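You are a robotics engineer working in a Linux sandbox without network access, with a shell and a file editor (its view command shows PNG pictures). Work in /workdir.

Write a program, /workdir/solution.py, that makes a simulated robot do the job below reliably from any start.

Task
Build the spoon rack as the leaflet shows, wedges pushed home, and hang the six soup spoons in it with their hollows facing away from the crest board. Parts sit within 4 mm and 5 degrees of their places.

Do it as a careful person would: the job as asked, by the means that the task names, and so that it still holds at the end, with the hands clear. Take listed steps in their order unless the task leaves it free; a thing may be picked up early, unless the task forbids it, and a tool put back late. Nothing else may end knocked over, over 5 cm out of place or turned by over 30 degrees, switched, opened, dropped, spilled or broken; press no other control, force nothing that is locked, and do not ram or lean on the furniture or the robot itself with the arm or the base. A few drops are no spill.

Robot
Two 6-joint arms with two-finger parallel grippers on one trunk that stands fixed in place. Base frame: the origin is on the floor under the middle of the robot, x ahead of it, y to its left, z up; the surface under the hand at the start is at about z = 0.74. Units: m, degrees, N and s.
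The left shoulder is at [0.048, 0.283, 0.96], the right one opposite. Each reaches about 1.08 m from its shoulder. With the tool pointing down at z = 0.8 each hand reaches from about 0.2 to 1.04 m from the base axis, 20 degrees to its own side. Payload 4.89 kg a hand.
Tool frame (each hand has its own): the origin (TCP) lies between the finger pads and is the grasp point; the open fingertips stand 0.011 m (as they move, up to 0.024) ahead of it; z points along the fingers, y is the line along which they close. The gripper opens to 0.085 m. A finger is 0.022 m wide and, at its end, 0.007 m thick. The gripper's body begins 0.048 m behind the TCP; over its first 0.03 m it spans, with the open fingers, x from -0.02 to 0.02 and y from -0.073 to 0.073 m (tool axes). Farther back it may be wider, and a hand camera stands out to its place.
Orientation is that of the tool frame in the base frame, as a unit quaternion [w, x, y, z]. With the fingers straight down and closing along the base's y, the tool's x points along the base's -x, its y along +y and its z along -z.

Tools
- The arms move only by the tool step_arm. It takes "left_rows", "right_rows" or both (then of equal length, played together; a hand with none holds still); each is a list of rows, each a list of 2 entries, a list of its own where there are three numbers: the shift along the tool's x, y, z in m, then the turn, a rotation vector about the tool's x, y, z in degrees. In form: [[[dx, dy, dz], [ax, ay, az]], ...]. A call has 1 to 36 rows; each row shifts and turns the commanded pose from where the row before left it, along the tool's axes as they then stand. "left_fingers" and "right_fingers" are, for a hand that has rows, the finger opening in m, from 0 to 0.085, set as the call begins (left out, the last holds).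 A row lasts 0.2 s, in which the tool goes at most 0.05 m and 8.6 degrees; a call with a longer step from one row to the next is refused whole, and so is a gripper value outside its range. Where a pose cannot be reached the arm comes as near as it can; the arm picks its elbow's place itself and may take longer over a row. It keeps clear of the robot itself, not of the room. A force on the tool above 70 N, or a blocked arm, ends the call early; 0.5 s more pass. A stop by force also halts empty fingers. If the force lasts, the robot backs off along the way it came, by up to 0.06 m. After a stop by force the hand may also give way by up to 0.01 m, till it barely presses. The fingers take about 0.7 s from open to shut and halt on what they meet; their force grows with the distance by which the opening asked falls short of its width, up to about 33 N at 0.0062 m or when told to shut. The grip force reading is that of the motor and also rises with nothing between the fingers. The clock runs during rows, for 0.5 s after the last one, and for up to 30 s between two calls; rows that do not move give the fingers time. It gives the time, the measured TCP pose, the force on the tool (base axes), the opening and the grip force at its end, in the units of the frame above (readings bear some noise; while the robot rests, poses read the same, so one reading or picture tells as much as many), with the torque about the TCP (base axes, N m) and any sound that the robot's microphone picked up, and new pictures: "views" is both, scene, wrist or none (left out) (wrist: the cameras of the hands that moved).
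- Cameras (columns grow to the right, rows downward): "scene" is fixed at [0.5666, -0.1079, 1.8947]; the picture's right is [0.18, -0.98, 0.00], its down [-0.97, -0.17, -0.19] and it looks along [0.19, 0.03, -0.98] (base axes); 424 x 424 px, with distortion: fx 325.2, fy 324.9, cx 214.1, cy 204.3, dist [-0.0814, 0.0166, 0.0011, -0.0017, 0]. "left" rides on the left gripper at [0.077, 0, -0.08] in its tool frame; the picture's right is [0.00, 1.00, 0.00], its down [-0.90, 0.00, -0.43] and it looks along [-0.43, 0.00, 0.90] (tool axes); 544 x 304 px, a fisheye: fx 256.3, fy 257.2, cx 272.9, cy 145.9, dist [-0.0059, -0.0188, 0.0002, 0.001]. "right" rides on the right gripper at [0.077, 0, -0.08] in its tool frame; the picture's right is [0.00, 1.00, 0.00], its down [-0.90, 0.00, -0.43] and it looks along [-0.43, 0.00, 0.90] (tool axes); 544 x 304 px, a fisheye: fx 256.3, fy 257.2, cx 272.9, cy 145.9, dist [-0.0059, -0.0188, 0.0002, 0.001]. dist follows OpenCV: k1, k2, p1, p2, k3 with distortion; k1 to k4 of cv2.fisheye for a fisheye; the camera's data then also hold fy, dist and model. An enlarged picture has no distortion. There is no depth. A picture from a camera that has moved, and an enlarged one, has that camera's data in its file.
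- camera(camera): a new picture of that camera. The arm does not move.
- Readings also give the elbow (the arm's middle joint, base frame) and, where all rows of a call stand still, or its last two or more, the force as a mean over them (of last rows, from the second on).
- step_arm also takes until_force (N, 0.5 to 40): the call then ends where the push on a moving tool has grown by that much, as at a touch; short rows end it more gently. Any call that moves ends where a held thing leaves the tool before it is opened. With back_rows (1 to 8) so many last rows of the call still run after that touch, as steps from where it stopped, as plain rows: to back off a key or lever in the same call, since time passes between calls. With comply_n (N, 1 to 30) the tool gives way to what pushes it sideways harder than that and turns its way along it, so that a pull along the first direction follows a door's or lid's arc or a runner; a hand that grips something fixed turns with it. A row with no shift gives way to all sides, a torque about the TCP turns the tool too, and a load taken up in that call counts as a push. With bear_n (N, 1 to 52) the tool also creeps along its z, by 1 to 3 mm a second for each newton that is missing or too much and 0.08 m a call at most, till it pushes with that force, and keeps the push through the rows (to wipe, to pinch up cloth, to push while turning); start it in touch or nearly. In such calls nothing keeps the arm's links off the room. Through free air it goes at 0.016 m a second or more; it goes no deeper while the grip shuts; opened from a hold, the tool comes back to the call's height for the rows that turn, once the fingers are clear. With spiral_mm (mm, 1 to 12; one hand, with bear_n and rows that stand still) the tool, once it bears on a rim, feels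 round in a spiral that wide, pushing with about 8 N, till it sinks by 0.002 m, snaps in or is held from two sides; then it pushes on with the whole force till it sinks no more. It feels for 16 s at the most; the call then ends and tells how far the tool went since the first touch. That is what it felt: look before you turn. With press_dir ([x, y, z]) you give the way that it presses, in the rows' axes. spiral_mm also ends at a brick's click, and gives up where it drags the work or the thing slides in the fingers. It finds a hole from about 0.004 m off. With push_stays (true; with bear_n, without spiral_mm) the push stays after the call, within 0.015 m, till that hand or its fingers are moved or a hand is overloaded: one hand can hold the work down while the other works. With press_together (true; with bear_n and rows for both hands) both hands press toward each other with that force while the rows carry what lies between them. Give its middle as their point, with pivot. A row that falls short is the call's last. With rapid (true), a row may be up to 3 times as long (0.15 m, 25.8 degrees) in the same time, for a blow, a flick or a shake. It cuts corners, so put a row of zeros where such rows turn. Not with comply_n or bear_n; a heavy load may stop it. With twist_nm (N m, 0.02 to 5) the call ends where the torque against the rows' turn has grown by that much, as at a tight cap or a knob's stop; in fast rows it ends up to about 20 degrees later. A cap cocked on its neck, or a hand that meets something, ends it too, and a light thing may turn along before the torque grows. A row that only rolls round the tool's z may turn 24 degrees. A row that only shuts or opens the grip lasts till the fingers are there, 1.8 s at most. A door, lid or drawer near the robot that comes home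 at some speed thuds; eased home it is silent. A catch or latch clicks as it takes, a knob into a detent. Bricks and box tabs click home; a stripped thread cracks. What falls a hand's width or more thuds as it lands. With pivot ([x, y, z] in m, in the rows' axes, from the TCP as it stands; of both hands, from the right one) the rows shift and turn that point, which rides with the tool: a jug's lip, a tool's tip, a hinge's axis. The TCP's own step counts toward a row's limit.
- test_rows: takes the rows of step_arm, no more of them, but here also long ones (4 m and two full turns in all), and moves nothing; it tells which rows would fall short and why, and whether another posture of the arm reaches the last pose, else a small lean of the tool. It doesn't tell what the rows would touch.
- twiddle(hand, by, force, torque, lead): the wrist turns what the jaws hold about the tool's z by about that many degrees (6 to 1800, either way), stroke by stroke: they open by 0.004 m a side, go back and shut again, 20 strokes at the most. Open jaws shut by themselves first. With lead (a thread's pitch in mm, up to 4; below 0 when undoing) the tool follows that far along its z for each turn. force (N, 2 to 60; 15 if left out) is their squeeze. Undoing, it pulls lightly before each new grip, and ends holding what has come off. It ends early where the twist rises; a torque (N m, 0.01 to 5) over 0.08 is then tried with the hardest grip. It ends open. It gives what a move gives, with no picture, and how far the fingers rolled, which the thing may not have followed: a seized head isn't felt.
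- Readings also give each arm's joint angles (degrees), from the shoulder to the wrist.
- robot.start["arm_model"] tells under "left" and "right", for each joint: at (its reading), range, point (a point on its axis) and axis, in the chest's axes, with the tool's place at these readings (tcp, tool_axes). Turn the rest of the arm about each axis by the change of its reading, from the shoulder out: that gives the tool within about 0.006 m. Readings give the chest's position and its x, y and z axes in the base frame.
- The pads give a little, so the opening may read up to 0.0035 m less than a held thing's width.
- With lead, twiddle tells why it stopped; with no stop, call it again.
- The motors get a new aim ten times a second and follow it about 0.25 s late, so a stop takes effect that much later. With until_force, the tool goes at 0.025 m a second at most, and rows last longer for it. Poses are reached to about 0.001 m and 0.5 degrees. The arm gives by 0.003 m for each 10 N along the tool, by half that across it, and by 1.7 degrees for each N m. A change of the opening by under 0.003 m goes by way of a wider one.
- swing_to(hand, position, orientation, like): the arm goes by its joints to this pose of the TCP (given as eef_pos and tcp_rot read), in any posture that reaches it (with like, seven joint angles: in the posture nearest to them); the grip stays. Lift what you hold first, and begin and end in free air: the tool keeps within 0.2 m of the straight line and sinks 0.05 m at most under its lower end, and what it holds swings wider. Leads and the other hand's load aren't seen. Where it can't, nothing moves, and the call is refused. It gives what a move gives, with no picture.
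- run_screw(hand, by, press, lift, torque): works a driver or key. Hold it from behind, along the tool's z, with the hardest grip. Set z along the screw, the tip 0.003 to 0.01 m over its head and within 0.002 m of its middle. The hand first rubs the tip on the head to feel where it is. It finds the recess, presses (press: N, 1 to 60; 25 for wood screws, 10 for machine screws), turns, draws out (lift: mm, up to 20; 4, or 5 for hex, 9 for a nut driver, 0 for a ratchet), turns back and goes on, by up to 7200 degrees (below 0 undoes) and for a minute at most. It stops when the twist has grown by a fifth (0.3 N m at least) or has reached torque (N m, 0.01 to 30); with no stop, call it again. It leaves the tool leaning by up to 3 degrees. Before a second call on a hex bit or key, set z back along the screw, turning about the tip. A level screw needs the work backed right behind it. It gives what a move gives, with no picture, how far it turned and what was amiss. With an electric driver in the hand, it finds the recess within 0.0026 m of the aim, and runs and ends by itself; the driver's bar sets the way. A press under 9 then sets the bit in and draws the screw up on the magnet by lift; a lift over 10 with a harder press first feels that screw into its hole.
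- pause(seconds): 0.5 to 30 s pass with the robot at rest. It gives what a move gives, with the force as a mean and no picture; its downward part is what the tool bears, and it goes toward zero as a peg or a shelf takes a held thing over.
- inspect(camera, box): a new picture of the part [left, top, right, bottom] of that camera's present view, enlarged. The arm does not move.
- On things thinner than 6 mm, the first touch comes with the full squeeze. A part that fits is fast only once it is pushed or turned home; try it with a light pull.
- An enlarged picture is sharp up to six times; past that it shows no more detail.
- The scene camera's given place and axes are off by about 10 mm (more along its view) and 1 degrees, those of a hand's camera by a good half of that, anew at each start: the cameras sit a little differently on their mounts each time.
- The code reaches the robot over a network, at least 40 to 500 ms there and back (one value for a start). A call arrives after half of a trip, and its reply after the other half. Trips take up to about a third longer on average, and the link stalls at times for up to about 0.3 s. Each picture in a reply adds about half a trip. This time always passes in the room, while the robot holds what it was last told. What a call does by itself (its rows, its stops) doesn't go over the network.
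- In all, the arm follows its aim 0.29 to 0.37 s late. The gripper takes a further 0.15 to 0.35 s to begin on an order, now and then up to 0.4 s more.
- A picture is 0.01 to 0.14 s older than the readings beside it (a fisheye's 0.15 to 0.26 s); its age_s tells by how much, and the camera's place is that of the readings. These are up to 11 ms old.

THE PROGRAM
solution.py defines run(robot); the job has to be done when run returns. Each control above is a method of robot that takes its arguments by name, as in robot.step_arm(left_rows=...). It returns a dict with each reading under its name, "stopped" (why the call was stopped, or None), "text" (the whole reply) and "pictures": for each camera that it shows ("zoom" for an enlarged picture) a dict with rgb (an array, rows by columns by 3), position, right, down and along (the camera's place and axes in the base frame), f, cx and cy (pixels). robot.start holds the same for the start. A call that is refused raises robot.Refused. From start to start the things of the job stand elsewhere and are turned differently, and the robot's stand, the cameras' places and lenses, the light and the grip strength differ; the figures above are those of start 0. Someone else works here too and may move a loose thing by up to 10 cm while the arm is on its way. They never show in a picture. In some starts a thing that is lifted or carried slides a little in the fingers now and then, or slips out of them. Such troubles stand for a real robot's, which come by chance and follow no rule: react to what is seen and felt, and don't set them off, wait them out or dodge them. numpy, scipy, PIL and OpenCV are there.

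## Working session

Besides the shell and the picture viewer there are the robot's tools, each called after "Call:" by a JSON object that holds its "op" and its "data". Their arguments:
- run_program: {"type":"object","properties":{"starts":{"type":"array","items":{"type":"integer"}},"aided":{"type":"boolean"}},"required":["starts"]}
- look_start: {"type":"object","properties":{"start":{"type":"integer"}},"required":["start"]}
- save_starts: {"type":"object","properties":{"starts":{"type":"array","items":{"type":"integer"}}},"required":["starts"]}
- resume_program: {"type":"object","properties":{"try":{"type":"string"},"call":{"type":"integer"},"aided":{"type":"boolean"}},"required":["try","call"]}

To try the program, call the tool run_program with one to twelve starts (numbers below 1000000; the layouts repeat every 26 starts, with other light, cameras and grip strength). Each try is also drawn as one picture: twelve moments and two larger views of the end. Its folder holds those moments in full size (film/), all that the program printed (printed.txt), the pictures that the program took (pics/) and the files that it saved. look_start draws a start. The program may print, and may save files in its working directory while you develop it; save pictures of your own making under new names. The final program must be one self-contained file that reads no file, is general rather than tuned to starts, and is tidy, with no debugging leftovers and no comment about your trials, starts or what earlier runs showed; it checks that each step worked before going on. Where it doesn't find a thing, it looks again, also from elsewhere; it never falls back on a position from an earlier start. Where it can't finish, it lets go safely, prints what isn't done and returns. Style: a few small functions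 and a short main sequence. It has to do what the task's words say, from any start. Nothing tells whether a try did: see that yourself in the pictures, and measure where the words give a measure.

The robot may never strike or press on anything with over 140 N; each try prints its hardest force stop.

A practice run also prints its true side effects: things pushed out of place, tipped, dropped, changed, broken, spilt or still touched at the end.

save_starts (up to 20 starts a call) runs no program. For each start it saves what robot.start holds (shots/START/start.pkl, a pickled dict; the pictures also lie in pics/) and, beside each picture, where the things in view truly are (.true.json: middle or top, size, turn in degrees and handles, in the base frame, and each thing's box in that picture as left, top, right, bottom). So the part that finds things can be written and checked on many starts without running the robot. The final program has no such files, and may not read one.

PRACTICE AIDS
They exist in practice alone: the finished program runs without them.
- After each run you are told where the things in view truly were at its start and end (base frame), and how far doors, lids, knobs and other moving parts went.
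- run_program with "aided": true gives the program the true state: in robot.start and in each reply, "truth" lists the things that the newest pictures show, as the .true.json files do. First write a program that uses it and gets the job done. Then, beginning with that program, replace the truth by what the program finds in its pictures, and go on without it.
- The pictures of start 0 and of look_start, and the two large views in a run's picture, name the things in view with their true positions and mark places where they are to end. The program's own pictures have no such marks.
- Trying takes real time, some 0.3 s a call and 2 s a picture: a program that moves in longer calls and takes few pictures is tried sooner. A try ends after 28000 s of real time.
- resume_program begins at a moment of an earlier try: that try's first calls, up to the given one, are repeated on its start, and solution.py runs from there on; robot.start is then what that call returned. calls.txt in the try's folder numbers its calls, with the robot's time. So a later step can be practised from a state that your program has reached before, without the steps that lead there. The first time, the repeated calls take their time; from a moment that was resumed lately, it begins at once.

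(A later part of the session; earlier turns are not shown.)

```bash
cd /workdir && cat src/80_tasks.py src/90_main.py
```

```text
# ---------------------------------------------------------------- handling a part

def fit_loose(room, thing, views, starts, spread):
    """Fits a loose part; one that seems to lie level on the bench or on a rest's rails is laid quite flat there."""
    spoon = thing.shape.bowl > 0
    fit = best_fit(room, [thing], views, starts, spread, spoon)
    lying = laid(thing.shape, thing.pose, 14 * (spoon and thing.centre[2] > BENCH + 16))
    height = thing.centre[2] - carry(lying, thing.shape.centre)[2]
    favour = 0.2 - 0.02 * abs(height) - 0.008 * apart(lying, thing.pose)[1]
    if favour > 0.02:
        level = best_fit(room, [thing], views, [lying], np.array(LEVEL) / 4, spoon, shifted(pose(), thing.centre))
        fit = level if level.merit + favour > fit.merit else fit
        fit.place(fit.state)
    if spoon:
        thing.pose = shifted(thing.pose, -Z * np.clip(afloat(room, thing), -1.5, 2))
    thing.awry = abs(roll(thing.pose)) > 12
    return fit


def locate(room, thing, hands):
    """Looks at a thing from two sides and corrects its pose; returns the views."""
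    views, known = [], thing.pose
    for _ in range(2):
        views.append(look_at(hands, thing.centre, 130 + thing.shape.radius, views))
    if thing in room.rack:
        fit = best_fit(room, room.rack, views, [flat(known, FOOT.thick)] + slid(thing), LEVEL)
    elif thing in room.stock:
        Fit(room.stock, views, LEVEL, room.things)
        known, fit = thing.pose, Fit([thing], views, (0.5, 0.5, 0.3, 0.3, 0.3, 0.3), room.things)
    elif thing.shape in FOOTPRINTS:
        fit = best_fit(room, [thing], views, variants(room, thing), LEVEL)
    else:
        for base, rails in zip(room.things, room.things[1:]):
            if base.shape in RESTS and base.distance(thing.centre) < 100:
                Fit([base, rails], views, GUESSES[base.shape][1], room.things)
        fit = fit_loose(room, thing, views, variants(room, thing) + slid(thing), leeway(room, thing.shape))
    if fit.support < (0.42 if thing.shape.bowl else 0.5):
        thing.pose = known
        if thing.shape in LOOSE:
            room.things = room.without(thing)
        else:
            room.dropped.add(thing.shape)
        raise Trouble(f"the {thing.shape.name} is not where it was")
    return views


def grasp(room, move, views):
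    """Grips a thing, after a last look from close by."""
    hand, thing, grip = move.hand, move.thing, move.grip
    hand.go(thing.pose @ grip.pose @ pose(z=-BACK), grip.opening)
    view = hand.look()
    last = Fit([Thing(thing.shape, thing.pose)], [view], (1, 1, 1, 0.7, 0.7, 0.7), room.without(thing))
    if last.seen > 10 and last.support < 0.3:
        raise Trouble(f"the {thing.shape.name} has been moved")
    if thing in room.rack:
        Fit([thing], views + [view], np.array(LEVEL) / 6, room.things)
    elif thing.shape in LOOSE:
        fit_loose(room, thing, views + [view], [thing.pose], [1.5] * 6)
    goal = thing.pose @ grip.pose
    if not (hand.settle(goal @ pose(z=-14), 0.5 if thing.shape is FOOT else 1, pose(z=20))
            or hand.shift(goal[:3, 2] * 14, 3, until_force=5)):
        hand.settle(goal, 1, pose(z=20))
    shut(room, move)


def shut(room, move):
    """Shuts the fingers on the thing that lies between them, and checks that they hold it."""
    hand, thing, grip, goal = move.hand, move.thing, move.grip, move.thing.pose @ move.grip.pose
    short = (inv(hand.tool) @ goal)[2, 3] > 3.5
    if not short:
        hand.grip(0)
    least = grip.width if thing.shape is WEDGE and not grip.rough else grip.width - 5
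    if short or not least < hand.width < grip.width + (9 if grip.rough else 4):
        room.misses.append(goal)
        hand.release(grip.opening)
        raise Trouble(f"the fingers did not get hold of the {thing.shape.name}")
    hand.adopt(thing, grip)
    thing.origin, thing.awry = thing.pose, thing.awry or grip.rough
    room.stock = [other for other in room.stock if other is not thing]


def rake(room, thing):
    """Draws a small part to where it can be gripped, if the shut fingertips reach its top."""
    for _, hand, tool, shift in sorted(rakes(room, thing), key=lambda option: option[0])[:1]:
        hand.grip(0)
        hand.go(shifted(tool, 20 * Z))
        hand.settle(shifted(tool, 6 * Z), 1)
        hand.shift(-16 * Z, 1, until_force=2)
        rows = [hand.aim] * 8 + between(hand.aim, shifted(hand.aim, shift), 3)
        hand.follow(rows, bear_n=5, press_dir=(-hand.aim[2, :3]).tolist())
        hand.aim, thing.pose = hand.tool, shifted(thing.pose, shift)
        hand.shift(20 * Z, 5)


def take(room, plan, move):
    """Takes a thing up, unless it is held already; plan gives the move anew once the thing has been looked at."""
    thing, views = move.thing, []
    if thing not in room.loads():
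        views = locate(room, thing, [move.hand] if np.isfinite(move.cost) else room.working())
        move = plan(thing)
    if np.isinf(move.cost):
        if views and thing.shape in SMALL:
            rake(room, thing)
        raise Trouble(f"no grip brings the {thing.shape.name} nearer to its place")
    if views:
        grasp(room, move, views)
        if not at_seat(room, move):
            move.hand.shift(LIFT, 6)
    return move


def put_down(hand, target):
    """Lowers the load at a pose till it is borne, and lets go."""
    thing, goal = hand.load, target @ inv(hand.hold)
    hand.go(shifted(goal, LIFT))
    hand.shift(Z * (goal[2, 3] - hand.tool[2, 3] - 2), 3, until_force=3)
    hand.release(hand.grasp.width + 22)
    thing.pose = laid(thing.shape, target) if thing.shape in LOOSE else target
    thing.awry, thing.relays = False, thing.relays + 1


def check_hold(room, hand, view):
    """Corrects a shelf's pose in the hand from a view of it."""
    thing, fits = hand.load, []
    for spread in ((2, 0.4, 2, 1.5, 2.5, 1.5), (5, 0.6, 5, 2, 9, 2)):
        thing.pose = hand.tool @ hand.hold
        fits.append(Fit([thing], [view], spread, room.things, hand.tool))
    fit = fits[1] if fits[1].support > fits[0].support + 0.12 else fits[0]
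    fit.place(fit.state)
    if fit.support > 0.5:
        hand.hold = inv(hand.tool) @ thing.pose
    thing.pose = hand.tool @ hand.hold


def askew(room, hand, view):
    """Whether the view shows that a small part has turned in the fingers."""
    thing, spread = hand.load, (0.7, 0.4, 0.7, 1, 5 if hand.load.shape.bowl else 1.5, 1)
    fit = Fit([Thing(thing.shape, thing.pose)], [view], spread, room.without(thing), hand.tool @ pose(z=17))
    return fit.seen > 20 and (fit.support < 0.48 or abs(fit.state[4]) > 5)


def check_rack(room, views, spread):
    """Corrects the rack's pose from views of its boards, or of the foot alone till both sides stand."""
    boards = [thing for thing in room.rack if thing.shape not in SMALL] if len(room.rack) > 2 else room.rack[:1]
    fit = Fit(boards, views, np.array(LEVEL) * spread / LEVEL[0], room.things)
    if fit.seen * fit.support < 110 or fit.support < 0.33:
        fit.place(np.zeros(6))
    if fit.seen > 30 and fit.support < 0.33:
        raise Trouble("the rack is not where it was")
    for thing in room.rack:
        thing.pose = thing.pose if thing in boards else fit.motion @ thing.pose


def seated_tool(room, move, hold, shift):
    """The tool's pose with the move's part, so held, at this shift from where it is to be let go."""
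    return room.rack[0].pose @ pose(*shift) @ move.seat.release @ move.target @ inv(hold)


def at_seat(room, move):
    """Whether the load is the crest board in or on its forks; lifted from there, it may jam and take the rack along."""
    hand = move.hand
    return move.thing.shape is CREST and apart(hand.tool, seated_tool(room, move, hand.hold, 0 * Z))[0] < 52


def standing_out(room, move):
    """How far each point of the load is yet from where it is to be let go, along its way in."""
    site, seat = room.rack[0].pose, move.seat
    return carry(move.thing.pose - site @ seat.release @ move.target, seat.shape.balls[:, :3]) @ site[:3, :3] @ seat.out


def peck(room, move, along, across):
    """Pushes the load at its seat's opening, shifted so far along and across the pads; tells whether it went in."""
    hand, seat, view = move.hand, move.seat, move.hand.look()
    if seat.shape is SHELF:
        check_hold(room, hand, view)
    elif seat.shape in SMALL and askew(room, hand, view):
        move.thing.awry = True
        raise Trouble(f"the {seat.shape.name} has turned in the fingers")
    check_rack(room, [view], 1.5)
    goal, out = seated_tool(room, move, hand.hold, 0 * Z), room.rack[0].pose[:3, :3] @ seat.out
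    aside = 3 * Z if seat.shape is WEDGE else np.cross(goal[:3, 1], out) * along
    points = carry(hand.hold, seat.shape.balls[:, :3])
    lead = points @ goal[:3, :3].T @ out
    tip = pose(*points[lead < lead.min() + 1].mean(0))
    start = min(seat.depth + 7, standing_out(room, move).mean() + 1)
    if not hand.settle(shifted(goal, out * start + aside + goal[:3, 1] * across), tip=tip):
        if seat.shape is WEDGE:
            hand.shift(-7.5 * Z, 0.5, until_force=1.5)
        hand.shift(-14 * out, 1.5, until_force=min(seat.force, 5))
        if seat.shape is SHELF:
            check_hold(room, hand, hand.look())
    if standing_out(room, move).max() < seat.depth - (1 if seat.shape is SIDE else 3):
        hand.shift(-out * (standing_out(room, move).mean() + seat.beyond), 2, until_force=seat.force)
        if seat.shape is SHELF or standing_out(room, move).max() < (20 if seat.shape is CREST else 8):
            return True
    hand.shift(out * max(seat.depth + 12 - standing_out(room, move).min() if seat.shape is not CREST else 0, 8), 6)
    return False


def regrip(room, move):
    """Stands a side on the foot beside its slot, or the crest board on the forks, and grips it anew.

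    That undoes any sliding in the fingers, which is hard to measure on a board that is seen edge on.
    Tells whether the crest board has gone into the forks instead.
    """
    hand, thing, seat, grip = move.hand, move.thing, move.seat, move.grip
    aside, heights = (-0.12 * seat.pose[:3, 3], (20,)) if seat.shape is SIDE else (0 * X, (0, 15, 25, 40))
    if not at_seat(room, move):
        hand.shift(LIFT, 6)
        hand.hold = inv(grip.hold) @ pose(z=-45)
        above = seated_tool(room, move, hand.hold, aside + (seat.depth + 10) * Z)
        hand.go(above)
        hand.settle(above, 1)
    hand.shift(-(seat.depth + 63 - heights[0]) * Z, 2.5, until_force=2.5)
    hand.load, along = None, abs(seat.shape.plane[:3, 0])
    hand.grip(grip.width + 5)
    starts = [room.rack[0].pose @ pose(*aside + height * Z) @ seat.pose @ move.target for height in heights]
    view = hand.look()
    check_rack(room, [view], 4)
    best_fit(room, [thing], [view], starts, np.r_[(0.7 + 7 * along) * (1, 1, 0.01), along + 0.01])
    if seat.shape is CREST and standing_out(room, move).mean() < 20:
        return True
    hand.settle(thing.pose @ grip.pose, 1)
    shut(room, move)
    hand.shift(Z * (12 if seat.shape is SIDE else 3), 4)
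    return False


def feel_in(room, move):
    """Carries the load to its seat and feels for the opening; tells whether it went in."""
    hand, seat = move.hand, move.seat
    stage = seated_tool(room, move, hand.hold, seat.stage)
    if seat.shape in LOOSE:
        hand.go(stage)
    elif (at_seat(room, move) or not hand.go(stage, until_force=2.5)) and peck(room, move, 0, 0):
        return True
    for count, shifts in enumerate(seat.pecks):
        if seat.shape in FOOTPRINTS and count % 3 == 0 and regrip(room, move) or peck(room, move, *shifts):
            return True
    return False


def insert(room, move):
    """Brings the load into its seat and lets go."""
    hand, thing, seat = move.hand, move.thing, move.seat
    if not feel_in(room, move):
        hand.shift(room.rack[0].pose[:3, :3] @ (seat.stage - seat.out * (seat.depth + 12)))
        thing.awry = seat.shape in LOOSE
        room.dropped.add(seat.shape)
        raise Trouble(f"{seat.name} did not go in")
    hand.load, thing.pose, thing.seat = None, room.rack[0].pose @ seat.pose @ move.target, seat
    room.rack.append(thing)
    if seat.shape is WEDGE:
        hand.grip(move.grip.width + seat.spare)
        push_home(room, move)
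    else:
        hand.release(move.grip.width + seat.spare)


def behind(room, move, distance):
    """The tool's pose with the shut fingers this far from touching the move's part in its seat."""
    hold, out = inv(move.grip.hold), move.seat.out
    tools = np.array([seated_tool(room, move, hold, far * out - 2 * Z) for far in range(-30, 90)])
    balls = placed(tools, gripper_balls(0))
    touching = (move.thing.distance(balls[..., :3]) < balls[..., 3]).any(1)
    return shifted(tools[np.flatnonzero(touching)[-1]], room.rack[0].pose[:3, :3] @ out * distance)


def push_home(room, move):
    """Pushes on a part in its seat with the shut fingers till it is tight."""
    hand, out = move.hand, room.rack[0].pose[:3, :3] @ move.seat.out
    if not hand.settle(behind(room, move, 28), 1, pose(z=20)):
        hand.grip(0)
        hand.shift(-33 * out, 1, until_force=7 if move.seat.shape is WEDGE else 20)
    hand.shift(12 * out, 4)
    hand.shift(-BACK * hand.aim[:3, 2], 10)


# ---------------------------------------------------------------- checking the work

def unseat(room, thing, where):
    room.rack.remove(thing)
    thing.pose, thing.seat, thing.awry = where, None, False


def sight(room, thing, views):
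    """The pose of a part in its seat and how far it stands out, by these views and as many more as it takes to tell."""
    for more in range(4):
        for _ in range(max(2 - len(views), more > 0)):
            views.append(look_at(room.working(), thing.centre, 230, views[-3:]))
            check_rack(room, views[-2:], 3)
        seated, fit = thing.pose, fit_seated(room, thing, thing.seat, views[-2:])
        where, thing.pose = thing.pose, seated
        proud = 0 if thing.shape.bowl else (where - seated)[:3, 3] @ room.rack[0].pose[:3, :3] @ thing.seat.out
        thing.awry = proud > 2.2
        if fit.support > 0.5 and (not thing.awry and fit.seen > 35 or more > 1):
            return where, proud
    unseat(room, thing, thing.origin)
    room.dropped.add(thing.shape)
    raise Trouble(f"the {thing.shape.name} is not in its place")


def verify(room, thing, views):
    """Checks by eye that a part is in its seat, and pushes it home again if it stands out.

    A crest board whose notches have missed the sides is left to be put in anew.
    """
    seat = thing.seat
    for attempt in range(4):
        where, proud = sight(room, thing, views)
        if thing.shape is CREST and proud > 6:
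            unseat(room, thing, where)
        if not thing.awry or attempt == 3:
            break
        costs = GRIPS[seat.shape].costs + seating(room, room.without(thing), seat, room.rack[0].pose)
        move = Move(room, thing, costs, seat.shape.turns, seat)
        if np.isfinite(move.cost):
            move.hand.go(shifted(behind(room, move, 28), 25 * Z), 20)
            push_home(room, move)
        views.clear()


def review(room, offset=0):
    """Looks the whole bench over again and finds the rack, the stand and, with empty hands, the loose parts anew."""
    views = overview(room, offset)
    for group in (room.rack, room.stock):
        starts = [group[0].pose] + slid(group[0])
        if Fit(group, nearest(views, group[0], 4), LEVEL, room.things).support < 0.75:
            room.things = room.without(*group)
            starts += [where @ turn for _, where in guesses(room, group[0].shape, views)[:3] for turn in FOOT.turns]
            room.things += group
            best_fit(room, group, nearest(views, group[0], 4), starts, LEVEL)
    if not room.loads():
        take_stock(room, views)


# ---------------------------------------------------------------- the steps of the job

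def move_aside(room, thing, things):
    """Lays a small part down at a spot that is free among these things, if it can be got there."""
    plan = functools.partial(relay_move, room, next(seat for seat in SEATS if seat.shape is thing.shape), things)
    move = plan(thing)
    if np.isfinite(move.cost):
        move = take(room, plan, move)
        put_down(move.hand, move.target)


def drag(room, way):
    """Drags the foot along as much of the way as one grip on the strip beside a slot allows."""
    foot, known = room.rack[0], GRIPS[FOOT]
    costs = known.costs + strains(room, room.without(foot), FOOT, way[:, None] @ known.poses, LIFT)
    costs = np.maximum.accumulate(costs)
    count = np.isfinite(costs).any((1, 2)).sum()
    if count < 2:
        raise Trouble("the foot cannot be dragged")
    move = Move(room, foot, costs[count - 1:count], way[count - 1:])
    hand = move.hand
    grasp(room, move, locate(room, foot, [hand]))
    tools = [hand.aim, *way[1:count] @ inv(hand.hold) @ inv(hand.tool) @ hand.aim]
    hand.follow([tool for a, b in zip(tools, tools[1:]) for tool in between(a, b, 7, 2.5)])
    hand.release(move.grip.opening)
    locate(room, foot, [hand])


def place_foot(room):
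    """Gets the foot to where all seats can be reached, with no small part in its way or shut in by the rack."""
    for _ in range(4):
        room.rack[0].pose = facing(room, room.rack[0].pose)
        way = way_to_site(room)
        passing = [Thing(FOOT, where) for where in way]
        things = built(facing(room, way[-1])) + passing + room.without(room.rack[0])
        swept = floor_plan(room, passing, False)
        for thing in sorted(small_things(room), key=lambda thing: thing not in room.loads()):
            blocking = len(way) > 1 and floor_gaps(room, swept, thing.shape, thing.pose) < 8
            shut_in = taking(room, things, thing).min() > 3 + taking(room, room.things, thing).min()
            if blocking or shut_in or thing in room.loads():
                move_aside(room, thing, things)
        if len(way) == 1:
            break
        drag(room, way)
    room.rack[0].pose = facing(room, room.rack[0].pose)


def fill(room, seat):
    """Brings a part into a seat, by way of free spots on the bench if need be."""
    for _ in range(4):
        parts = room.loads() or [thing for thing in room.things if thing.shape is seat.shape and not thing.seat]
        if not parts:
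            room.dropped.add(seat.shape)
            raise Trouble(f"{seat.name} was not found")
        move = take(room, functools.partial(best_move, room, seat), best_move(room, seat, *parts))
        if move.seat:
            insert(room, move)
            verify(room, move.thing, [move.hand.look()])
        else:
            put_down(move.hand, move.target)
        if move.thing.seat:
            return
    raise Trouble(f"{seat.name} could not be brought to its place")


def build(room, seats):
    """Checks all that is in the rack and fills those of these seats that are empty, till none is left."""
    while True:
        views = []
        for thing in [] if room.loads() else room.rack[1:]:
            verify(room, thing, views)
        if not empty_seats(room, seats):
            return
        for seat in empty_seats(room, seats):
            fill(room, seat)


def persist(room, step, *arguments):
    """Does a step; after trouble, looks the bench over and takes it up again, eight times at most for one part."""
    setbacks = []
    while True:
        try:
            if setbacks and step is not survey:
                review(room, (0, 120, 250)[len(setbacks) % 3])
            return step(room, *arguments)
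        except Trouble as trouble:
            setbacks.append(len(room.rack))
            if setbacks.count(len(room.rack)) > 8:
                raise
            print(f"{trouble}; looking again")


def finish(room):
    """Puts back what is still held, draws the hands clear and tells what is not done."""
    for hand in sorted(room.hands, key=Hand.resting):
        try:
            if hand.load:
                put_down(hand, hand.load.origin)
            hand.go(hand.rest)
        except (Trouble, hand.robot.Refused) as trouble:
            print(trouble)
    undone = [seat.name for seat in empty_seats(room, SEATS) + [thing.seat for thing in room.rack if thing.awry]]
    print("not in place: " + ", ".join(undone) if undone else "the rack is built and the spoons hang in it")
def run(robot):
    room = Room(robot)
    try:
        orient(room, robot.start["pictures"])
        persist(room, survey)
        persist(room, place_foot)
        persist(room, build, SEATS[:4])
        persist(room, review)
        persist(room, build, SEATS[:8])
        persist(room, build, SEATS)
    except (Trouble, robot.Refused) as trouble:
        print("giving up:", trouble)
    finish(room)
```

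```bash
cd /workdir && cat src/60_plans.py
```

```text
# ---------------------------------------------------------------- how to hold a part and where to put it

class Grip:
    """A way to hold a part: the fingers come from above and close along the part's axis "across" at a spot.

    With lying, the spot lies under the part and the fingertips stay just above it. Fingers that are twisted about z or
    banked about x turn the part as they shut, so that the tool's pose in the part's frame goes from pose to hold.
    A rough grip only serves to move a part aside.
    """

    def __init__(self, spot, across, width, spare, lean, sign, twist, bank, lying, rough, cost):
        along, (cosine, sine, _), middle = np.cross(across, Z), heading(lean), np.array(spot) * (1, 1, 0)
        z = along * sine - Z * cosine
        tip = along * 13 * sine * abs(sine) + Z * (1 + 11 * abs(sine)) if lying else 13 * z
        self.hold = frame(spot + tip - z * fingertip(width), sign * across, z)
        self.pose = pose(*middle, rz=twist) @ pose(rx=bank) @ pose(*-middle) @ self.hold
        self.width, self.bank, self.rough = width, bank, rough
        self.opening = min(width / heading(twist)[0] + 24 * abs(np.tan(np.radians(twist))) + spare, 85)
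        self.cost = cost + (lean / 57) ** 2 + (twist / 25) ** 2 + (bank / 16) ** 2 + rough


def grips(spots, across, width, spare, leans, twists=(0,), banks=(0,), lying=True, rough=False, far=np.inf):
    """All grips at these spots; a spot costs more the farther it is from the first, 1 at the distance far."""
    return [Grip(spot, across, width, spare, *angles, lying, rough, (norm(np.subtract(spot, spots[0])) / far) ** 2)
            for spot, *angles in itertools.product(spots, leans, (1, -1), twists, banks)]


def rough_grips(*places):
    """Rough grips across a part that lies along x: for each x, the width there and the most bank.

    Where the part stands off the bench, the fingertips had better reach down past it.
    """
    found = []
    for x, width, most in places:
        spots = [(x, 0, z) for z in ((-10.5, -6, -3.5) if most else (-6,))]
        found += grips(spots[:2], Y, width, 12, ROUGH_LEANS, (0, -25, 25, -45, 45, -57, 57), rough=True, far=4.5)
        found += grips(spots, Y, width, 9, range(-48, 49, 16), (0, -25, 25), range(-most, most + 1, 12), rough=True,
                       far=4.5) if most else []
    return found


def overturned(shape, candidates):
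    """These grips, for a part that lies overturned."""
    for grip in candidates:
        grip.pose, grip.hold = inv(OVERTURNED[shape][0]) @ [grip.pose, grip.hold]
    return candidates


class Grips:
    """Those of some grips that clear the part itself, with their numbers as arrays.

    bulks holds the balls that fill each gripper, open and as its fingertips come together.
    """

    def __init__(self, shape, candidates):
        self.each = []
        for grip in candidates:
            balls = placed(grip.pose, gripper_balls(grip.opening))
            if (Thing(shape, pose()).distance(balls[:, :3]) - balls[:, 3]).min() > (0.5 if shape is FOOT else 2):
                self.each.append(grip)
        self.poses, self.holds, self.costs, self.banks, self.rough = (
            np.array([getattr(grip, name) for grip in self.each]) for name in ("pose", "hold", "cost", "bank", "rough"))
        openings = np.transpose([np.linspace(grip.opening, grip.width + 2, 3) for grip in self.each])
        opened, *closing = np.array([[gripper_balls(opening) for opening in stage] for stage in openings])
        self.bulks = np.hstack([opened] + [balls[:, balls[0, :, 3] < 4] for balls in closing])


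LEANS, ROUGH_LEANS = range(-70, 71, 10), (-60, -52, -45, -40, -33, -24, -12, 0, 12, 24, 33, 40, 45, 52, 60)
GRIPS = {shape: Grips(shape, candidates) for shape, candidates in (
    (FOOT, grips([(x, 0, -7) for x in (-115.15, 115.15)], X, 19.7, 4.8, (-16, -8, 0, 8, 16))),
    (SIDE, grips([(0, 14.5, 132), (0, -2, 124), (0, -34, 76)], X, 10, 24, LEANS, lying=False, far=90)),
    (SHELF, grips([(x, 0, -6) for x in (0, -22, 22, -45, 45, -70, 70)], Y, 44, 14, LEANS, far=60)
     + grips([(x, 0, z) for z in (-6, -2) for x in (0, -45, 45)], Y, 44, 14,
             range(-48, 49, 16), (0,), range(-36, 37, 12), rough=True, far=60)),
    (CREST, grips([(x, 0, z - abs(x) / 8) for z in (54, 70) for x in (0, -20, 20, -40, 40, -60, 60, -80, 80)], Y, 8, 24,
                  LEANS, lying=False, far=60)),
    (WEDGE, grips([(-20, 0, -5)], Y, 13, 16, range(0, 51, 10)) + rough_grips((-12, 13, 0), (12, 10, 0))
     + grips([(0, 0, -6)], X, 48, 14, ROUGH_LEANS, range(-24, 25, 8), rough=True)
     + overturned(WEDGE, grips([(0, 0, -6)], X, 48, 14, ROUGH_LEANS, (0, -16, 16), rough=True)
                  + rough_grips((-12, 12, 0)))),
    (LONG_SPOON, grips([(46, 0, -6)], Y, 25, 16, range(-10, 41, 10))
     + rough_grips((44, 25, 12), (72, 18, 24), (100, 15, 24), (130, 16, 24))
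     + overturned(LONG_SPOON, rough_grips((44, 25, 0), (130, 16, 0)))),
    (SHORT_SPOON, grips([(33, 0, -6)], Y, 25, 14, range(-10, 41, 10))
     + rough_grips((34, 24, 12), (60, 17, 24), (88, 15, 24))
     + overturned(SHORT_SPOON, rough_grips((34, 24, 0), (88, 15, 0)))))}
# Tool poses at which the lowest corner of the shut fingertips is at the origin.
TOUCHES = np.array([pose(rz=angle) @ pose(ry=180 + lean) @ pose(11 * np.sign(lean), 0, -fingertip(0))
                    for angle in range(0, 360, 6) for lean in np.outer((10, 25, *range(32, 57, 3)), (1, -1)).ravel()])
# Shifts along the fingers' pads and across them, to either side, at which a part feels for its opening.
PECKS = {SIDE: [(0, 0.8), (2.5, 0), (0, 1.6), (5, 0), (0, 2.4)], WEDGE: [(0, 1.4), (0, 2.8)],
         SHELF: [(0.8, 0), (1.6, 0), (0, 1.8), (2.4, 0)], CREST: [(1.8, 0), (0, 1.4), (3.6, 0), (0, 2.8), (5.4, 0)],
         **dict.fromkeys(SPOONS, [(2.5, 0), (5, 0), (0, 2.2), (7.5, 0)])}


class Seat:
    """A place in the rack: the part's pose there, and the direction it comes from.

    The part enters its opening the distance mouth before that pose, and is pushed on with this force till it is short
    of it. There the fingers open by spare. A wedge comes with its tip dipped, so that it can be set on the shelf.
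    """

    def __init__(self, name, shape, where, out, mouth, short=0, force=10, spare=10):
        self.name, self.shape, self.pose, self.out, self.depth = name, shape, where, out, mouth - short
        self.release = shifted(where, out * short) @ pose(24, 0, -6, ry=6 * (shape is WEDGE)) @ pose(-24, 0, 6)
        self.force, self.spare, self.beyond = force, spare, 0 if short else 5
        self.stage = out * (self.depth + 28) + Z * 12 * (shape is WEDGE)
        self.pecks = [(0, 0)] + [np.multiply(sign, shifts) for shifts in PECKS[shape] for sign in (1, -1)]


def hanging(x, y, z):
    return frame((x, y - 1, z), X, -Y)


SEATS = ([Seat("a side", SIDE, pose(x), Z, 20) for x in (SPAN, -SPAN)]
         + [Seat("the lower shelf", SHELF, pose(0, LOW_Y, 94), Z, 35),
            Seat("the upper shelf", SHELF, pose(0, HIGH_Y, 144), Z, 35)]
         + [Seat("a wedge", WEDGE, pose(end * 98.5, y, z, rz=90 + 90 * end), end * X, 30.5, 14.5, 3)
            for y, z in ((LOW_Y, 106), (HIGH_Y, 156)) for end in (1, -1)]
         + [Seat("the crest board", CREST, pose(0, CREST_Y, 150), Z, 40)]
         + [Seat(name, shape, hanging(x, y, z), Z, mouth, short, 3, spare)
            for name, shape, y, z, mouth in (("a long spoon", LONG_SPOON, HIGH_Y, 205, 92),
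                                             ("a short spoon", SHORT_SPOON, LOW_Y, 138.5, 64))
            for x, short, spare in ((55, 20, 21), (-55, 20, 21), (0, 11, 15))])


def strains(room, things, shape, tools, lift, wanted=True):
    """How hard it is to come to these tool poses (by place and grip) and to lift a part off there.

    The costs are given by place, hand and grip, and are infinite for what is impossible or not wanted.
    """
    costs = np.full((len(tools), 2, tools.shape[1]), np.inf)
    for index, hand in enumerate(room.hands):
        place, grip = np.nonzero(np.broadcast_to(wanted, costs.shape)[:, index] & hand.lens.calibrated)
        tool = tools[place, grip]
        joints = hand.joints(np.stack([tool, shifted(tool, 4 * Z), tool @ pose(z=-BACK), shifted(tool, lift)], 1))
        slack = hand.slack(joints).min(-1)
        place, grip, joints, slack = (array[slack > 0] for array in (place, grip, joints, slack))
        gaps = hand.clearance(joints, GRIPS[shape].bulks[grip, None], things)
        cost = (np.maximum(20 - slack, 0) / 10) ** 2 + np.maximum((0, 5, 15, 15) - gaps, 0) @ (0, 0.5, 0.1, 0.1)
        costs[place, index, grip] = np.where((gaps > (0.2, 1.5, 6, 6)).all(1), cost, np.inf)
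    return costs


def taking(room, things, thing):
    """The cost of taking a thing up from among these things, by hand and grip; a bank may only offset its roll."""
    known, others = GRIPS[thing.shape], [other for other in things if other is not thing]
    held = np.array([[hand.load is thing and grip is hand.grasp for grip in known.each] for hand in room.hands])
    if held.any():
        return np.where(held, 0, np.inf)
    tools, rolled = thing.pose @ known.poses, roll(thing.pose)
    tried = sum(8 * np.exp(-remoteness(tools, miss) / 40) for miss in room.misses)
    wanted = abs(known.banks + rolled) + abs(known.banks) < abs(rolled) + 8
    return known.costs + tried + strains(room, others, thing.shape, tools[None], LIFT, wanted)[0]


def seating(room, things, seat, site, wanted=True):
    """The cost of putting a part in its seat with the foot at this site, by the part's turn, hand and grip."""
    known = GRIPS[seat.shape]
    tools = np.array([site @ seat.release @ turn @ known.holds for turn in seat.shape.turns])
    return strains(room, things, seat.shape, tools, site[:3, :3] @ seat.stage, wanted & ~known.rough)


def floor_plan(room, things, clutter=True):
    """The distance on the bench to these things, and to the clutter and the edges of the working area."""
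    taken = room.layers[-1][0].values < 0
    taken[:-CORNER[1] // CELL] = taken[:, :-CORNER[0] // CELL] = taken[-1] = taken[:, -1] = True
    taken = np.uint8(taken & clutter)
    for thing in things:
        outline = (carry(inv(room.bench) @ thing.pose, thing.shape.balls[:, :3])[:, :2] - CORNER) / CELL
        cv2.fillConvexPoly(taken, cv2.convexHull(np.int32(np.rint(outline))), 1)
    return Field(taken > 0, CORNER, CELL)


def floor_gaps(room, plan, shape, places):
    """The least distance in a floor plan for a part at each of these places."""
    local, points = inv(room.bench) @ places, [*shape.balls[::2, :3], shape.centre]
    return functools.reduce(np.minimum, (plan(local[..., :2, :3] @ point + local[..., :2, 3]) for point in points))


def free_spots(room, things, shape):
    """Poses at which a part can lie on the bench, and a cost for each that has little room around it."""
    draws = np.random.default_rng(0).uniform((55, 60, 0), (420, room.length, 360), (6000, 3))
    spots = np.array([room.bench @ pose(x, y, shape.thick / 2, rz=angle) for x, y, angle in draws])
    gaps = floor_gaps(room, floor_plan(room, things), shape, spots)
    chosen = np.argsort(np.maximum(18 - gaps, 0), kind="stable")[:np.clip((gaps > 18).sum(), 150, 700)]
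    return spots[chosen], np.interp(gaps[chosen], (8, 18, 36), (8, 2.25, 0), np.inf)


class Move:
    """A thing, the hand and the grip for it, and where it is to go: into a seat with a turn, or else to a spot."""

    def __init__(self, room, thing, costs, targets, seat=None):
        target, hand, grip = np.unravel_index(costs.argmin(), costs.shape)
        self.cost, self.thing, self.seat, self.target = costs.min(), thing, seat, targets[target]
        self.hand, self.grip = room.hands[hand], GRIPS[thing.shape].each[grip]


def direct_move(room, thing, seat):
    take = taking(room, room.things, thing) + (np.inf if thing.awry else 0)
    put = seating(room, room.without(thing), seat, room.rack[0].pose, np.isfinite(take))
    way = remoteness(room.rack[0].pose @ seat.pose @ thing.shape.turns, thing.pose, 0) / 200
    return Move(room, thing, take + put + (way - way.min())[:, None, None], thing.shape.turns, seat)


def relay_move(room, seat, things, thing):
    """A move to a free spot among these things from which the part can best go on to the seat.

    An overturned part is turned back on the way, or else is brought to where that can be done.
    """
    known, site, others = GRIPS[thing.shape], things[0].pose, [other for other in things if other is not thing]
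    take, (spots, cramped) = taking(room, room.things, thing), free_spots(room, things, thing.shape)

    def reaching(places, tools, costs):
        handy = np.isfinite(costs) & (costs <= np.sort(costs)[..., 11:12])
        return costs + strains(room, others, thing.shape, places[:, None] @ tools, LIFT, handy)

    def relay(places, costs, onward):
        astray = 20 + norm(places[:, :3, 3] - carry(site, -200 * Y), axis=1) / 50
        later = 2 + cramped + remoteness(places, thing.pose) / 500 + np.minimum(onward.min((1, 2)), astray)
        return Move(room, thing, reaching(shifted(places, 4.5 * Z), known.holds, costs) + later[:, None, None], places)

    seated = reaching(spots, known.poses, known.costs + seating(room, others, seat, site).min(0))
    if abs(roll(thing.origin if thing in room.loads() else thing.pose)) < 65 or thing.shape not in OVERTURNED:
        return relay(spots, take, seated)
    lying, drop = OVERTURNED[thing.shape]
    unfit = np.where(np.maximum(lying @ known.holds, drop @ known.holds)[:, 2, 2] < -0.2, 0, np.inf)
    move = relay(spots @ drop, take + unfit, seated)
    if np.isinf(move.cost):
        move = relay(spots @ lying, take, reaching(spots @ lying, known.poses, known.costs + unfit))
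    return move


def best_move(room, seat, *parts):
    """The easiest move that brings one of the parts into the seat or nearer to it; it may be impossible."""
    later = room.things + [Thing(seat.shape, room.rack[0].pose @ seat.pose)]
    now = {thing: min(taking(room, room.things, thing).min(), 20) for thing in parts}
    urgency = {thing: min(taking(room, later, thing).min(), 20) - now[thing]
               - norm(thing.centre - later[-1].centre) / 200 for thing in parts}
    moves = [direct_move(room, thing, seat) for thing in parts]
    if min(move.cost for move in moves) > 4 and seat.shape in LOOSE:
        thing = min(parts, key=now.get)
        moves.append(relay_move(room, seat, room.things, thing))
        moves[-1].cost += 3 * thing.relays
    return min(moves, key=lambda move: move.cost - urgency[move.thing])


def touches(things, thing, hand):
    """The roomiest tool poses at which the shut fingertips touch a small part's top, and the widest gap."""
    spots = carry(thing.pose, np.outer((0, 50, 85) if thing.shape.bowl else (0, 18, -18), X)) + 8 * Z
    tools = np.concatenate([shifted(TOUCHES, spot) for spot in spots])
    gaps = hand.clearance(hand.joints(tools), gripper_balls(0), things)
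    gaps = np.minimum(gaps, hand.slack(hand.joints(tools)) + 3)
    return tools[np.argsort(-gaps)[:40]], gaps.max()


def rakes(room, thing):
    """Ways to draw a small part along with the shut fingertips on its top: the cost, hand, tool pose and shift."""
    others = room.without(thing)
    for hand in room.working():
        tools, gap = touches(others, thing, hand)
        for shift in (heading(angle) * far for angle in range(0, 360, 30) for far in (18, 36, 70) if gap > 2):
            way = np.array([pose(*shift * share) for share in np.linspace(0, 1, 8)])
            swept = room.clearance(placed(shifted(way @ thing.pose, 5 * Z), thing.shape.balls), hand, others)
            joints = hand.joints(np.array([pose(z=20), way[0], way[4], way[-1]])[:, None] @ tools)
            gaps = np.minimum(hand.clearance(joints, gripper_balls(0), others), hand.slack(joints) + 3).min(0)
            if swept.min() > min(swept[0], 4) - 1 and gaps.max() > 2:
                after = Thing(thing.shape, way[-1] @ thing.pose)
                cost = min(taking(room, others, after).min(), 30) + norm(after.centre[:2]) / 50 + norm(shift) / 10
                yield cost + 30 / gaps.max(), hand, tools[gaps.argmax()], shift


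def facing(room, where):
    """The foot's pose, end for end if need be, such that the rack will face the front of the bench."""
    return max((where @ turn for turn in FOOT.turns), key=lambda site: site[:3, 1] @ room.bench[:3, 0])


def built(site, count=len(SEATS)):
    """The foot at a site and so many parts in their seats."""
    return [Thing(FOOT, site)] + [Thing(seat.shape, site @ seat.pose) for seat in SEATS[:count]]


def site_cost(room, site, takes, waiting):
    """How hard it is to build the rack at this site and to take up the waiting parts from beside it.

    takes gives the cost of taking up the sides and the crest.
    """
    around, total = [thing for thing in room.things if thing.shape in (STAND, LEAFLET, CREST)], 0
    for index, seat in sorted(enumerate(SEATS), key=lambda entry: entry[1].shape is not CREST):
        take = takes.get(seat.shape, GRIPS[seat.shape].costs)
        total += (take + seating(room, built(site, index) + around, seat, site, take < take.min() + 5)).min() ** 2
        if np.isinf(total):
            return total
    for thing in waiting:
        things = built(site, 2 if thing.shape is SHELF else 4) + around
        take = min(taking(room, things, thing).min(), 16)
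        if take == 16 and thing.shape is WEDGE:
            take = np.clip(12 - max(touches(things, thing, hand)[1] for hand in room.working()) / 2, 7, 16)
        total += take ** 2
    return total


class Drags:
    """The cheapest ways to drag the foot over the bench, on a grid of shifts and turns round its present pose."""

    def __init__(self, room):
        self.room, foot = room, room.rack[0]
        steps = np.meshgrid(np.arange(-168, 90, 8), np.arange(-200, 201, 10), np.arange(-124, 125, 4), indexing="ij")
        self.places = np.zeros(steps[0].shape + (4, 4)) + [pose(rz=angle) @ foot.pose for angle in steps[2][0, 0]]
        self.places[..., :3, 3] = foot.pose[:3, 3] + np.stack(steps[:2], -1) @ room.bench[:3, :2].T
        start, small = (steps[0] == 0) & (steps[1] == 0) & (steps[2] == 0), small_things(room)
        gaps = floor_gaps(room, floor_plan(room, room.without(foot, *small)), FOOT, self.places)
        free = gaps >= min(gaps[start][0], 6)
        reached = np.zeros_like(free)
        for hand, grip in itertools.product(room.hands, GRIPS[FOOT].poses):
            reached[free & ~reached] = hand.slack(hand.joints(self.places[free & ~reached] @ grip)) > 4
        free &= reached
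        tolls = np.where(free, 1 + np.maximum(16 - gaps, 0) / 4, np.inf)
        tolls[free] += 5 * (floor_gaps(room, floor_plan(room, small, False), FOOT, self.places[free]) < 8)
        self.costs, self.roomy = np.where(start, 0, np.inf), gaps > 9
        for _ in range(70):
            self.costs = np.minimum(self.costs, ndimage.minimum_filter(self.costs, 3) + tolls)

    def sites(self):
        """Cells with the foot pulled as near as it will come, at various turns and places along the bench."""
        cells = np.argwhere(np.isfinite(self.costs) & self.roomy)
        local = inv(self.room.bench) @ self.places[tuple(cells.T)]
        turns = np.degrees(np.arcsin(local[:, 0, 0] * np.sign(local[:, 1, 0])))
        order = np.argsort(local[:, 0, 3] + 0.3 * self.costs[tuple(cells.T)])
        groups = np.rint(np.c_[turns / 4, local[:, 1, 3] / 20])[order]
        first = np.unique(groups, axis=0, return_index=True)[1]
        return [tuple(cell) for cell in cells[order[np.sort(first[abs(groups[first, 0]) < 12])]][:150]]

    def way(self, cell):
        """The foot's poses from the present one to that of a cell."""
        cells, costs = [np.array(cell)], np.pad(self.costs, 1, constant_values=np.inf)
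        steps = np.array(sorted(itertools.product((-1, 0, 1), repeat=3), key=norm))
        while self.costs[tuple(cells[-1])] > 0:
            cells.append(cells[-1] + steps[np.argmin(costs[tuple((cells[-1] + 1 + steps).T)])])
        return self.places[tuple(np.array(cells[::-1]).T)]


def small_things(room):
    return [thing for thing in room.things if thing.shape in SMALL and not thing.seat]


def way_to_site(room):
    """The foot's poses on the way to a site where all seats can be reached; just one if it lies well."""
    takes = {shape: np.max([taking(room, room.things, thing) for thing in room.things if thing.shape is shape], 0)
             for shape in (SIDE, CREST)}
    waiting = [thing for thing in room.things
               if thing.shape is SHELF or thing.shape is WEDGE and np.isinf(taking(room, room.things, thing).min())]
    present = site_cost(room, facing(room, room.rack[0].pose), takes, waiting)
    if present > 12:
        drags = Drags(room)
        costs = {cell: site_cost(room, facing(room, drags.places[cell]), takes, waiting) + drags.costs[cell] / 10
                 for cell in drags.sites()}
        cell = min(costs, key=costs.get, default=None)
        if cell and costs[cell] + 4 < present:
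            return drags.way(cell)
    return room.rack[0].pose[None]
```

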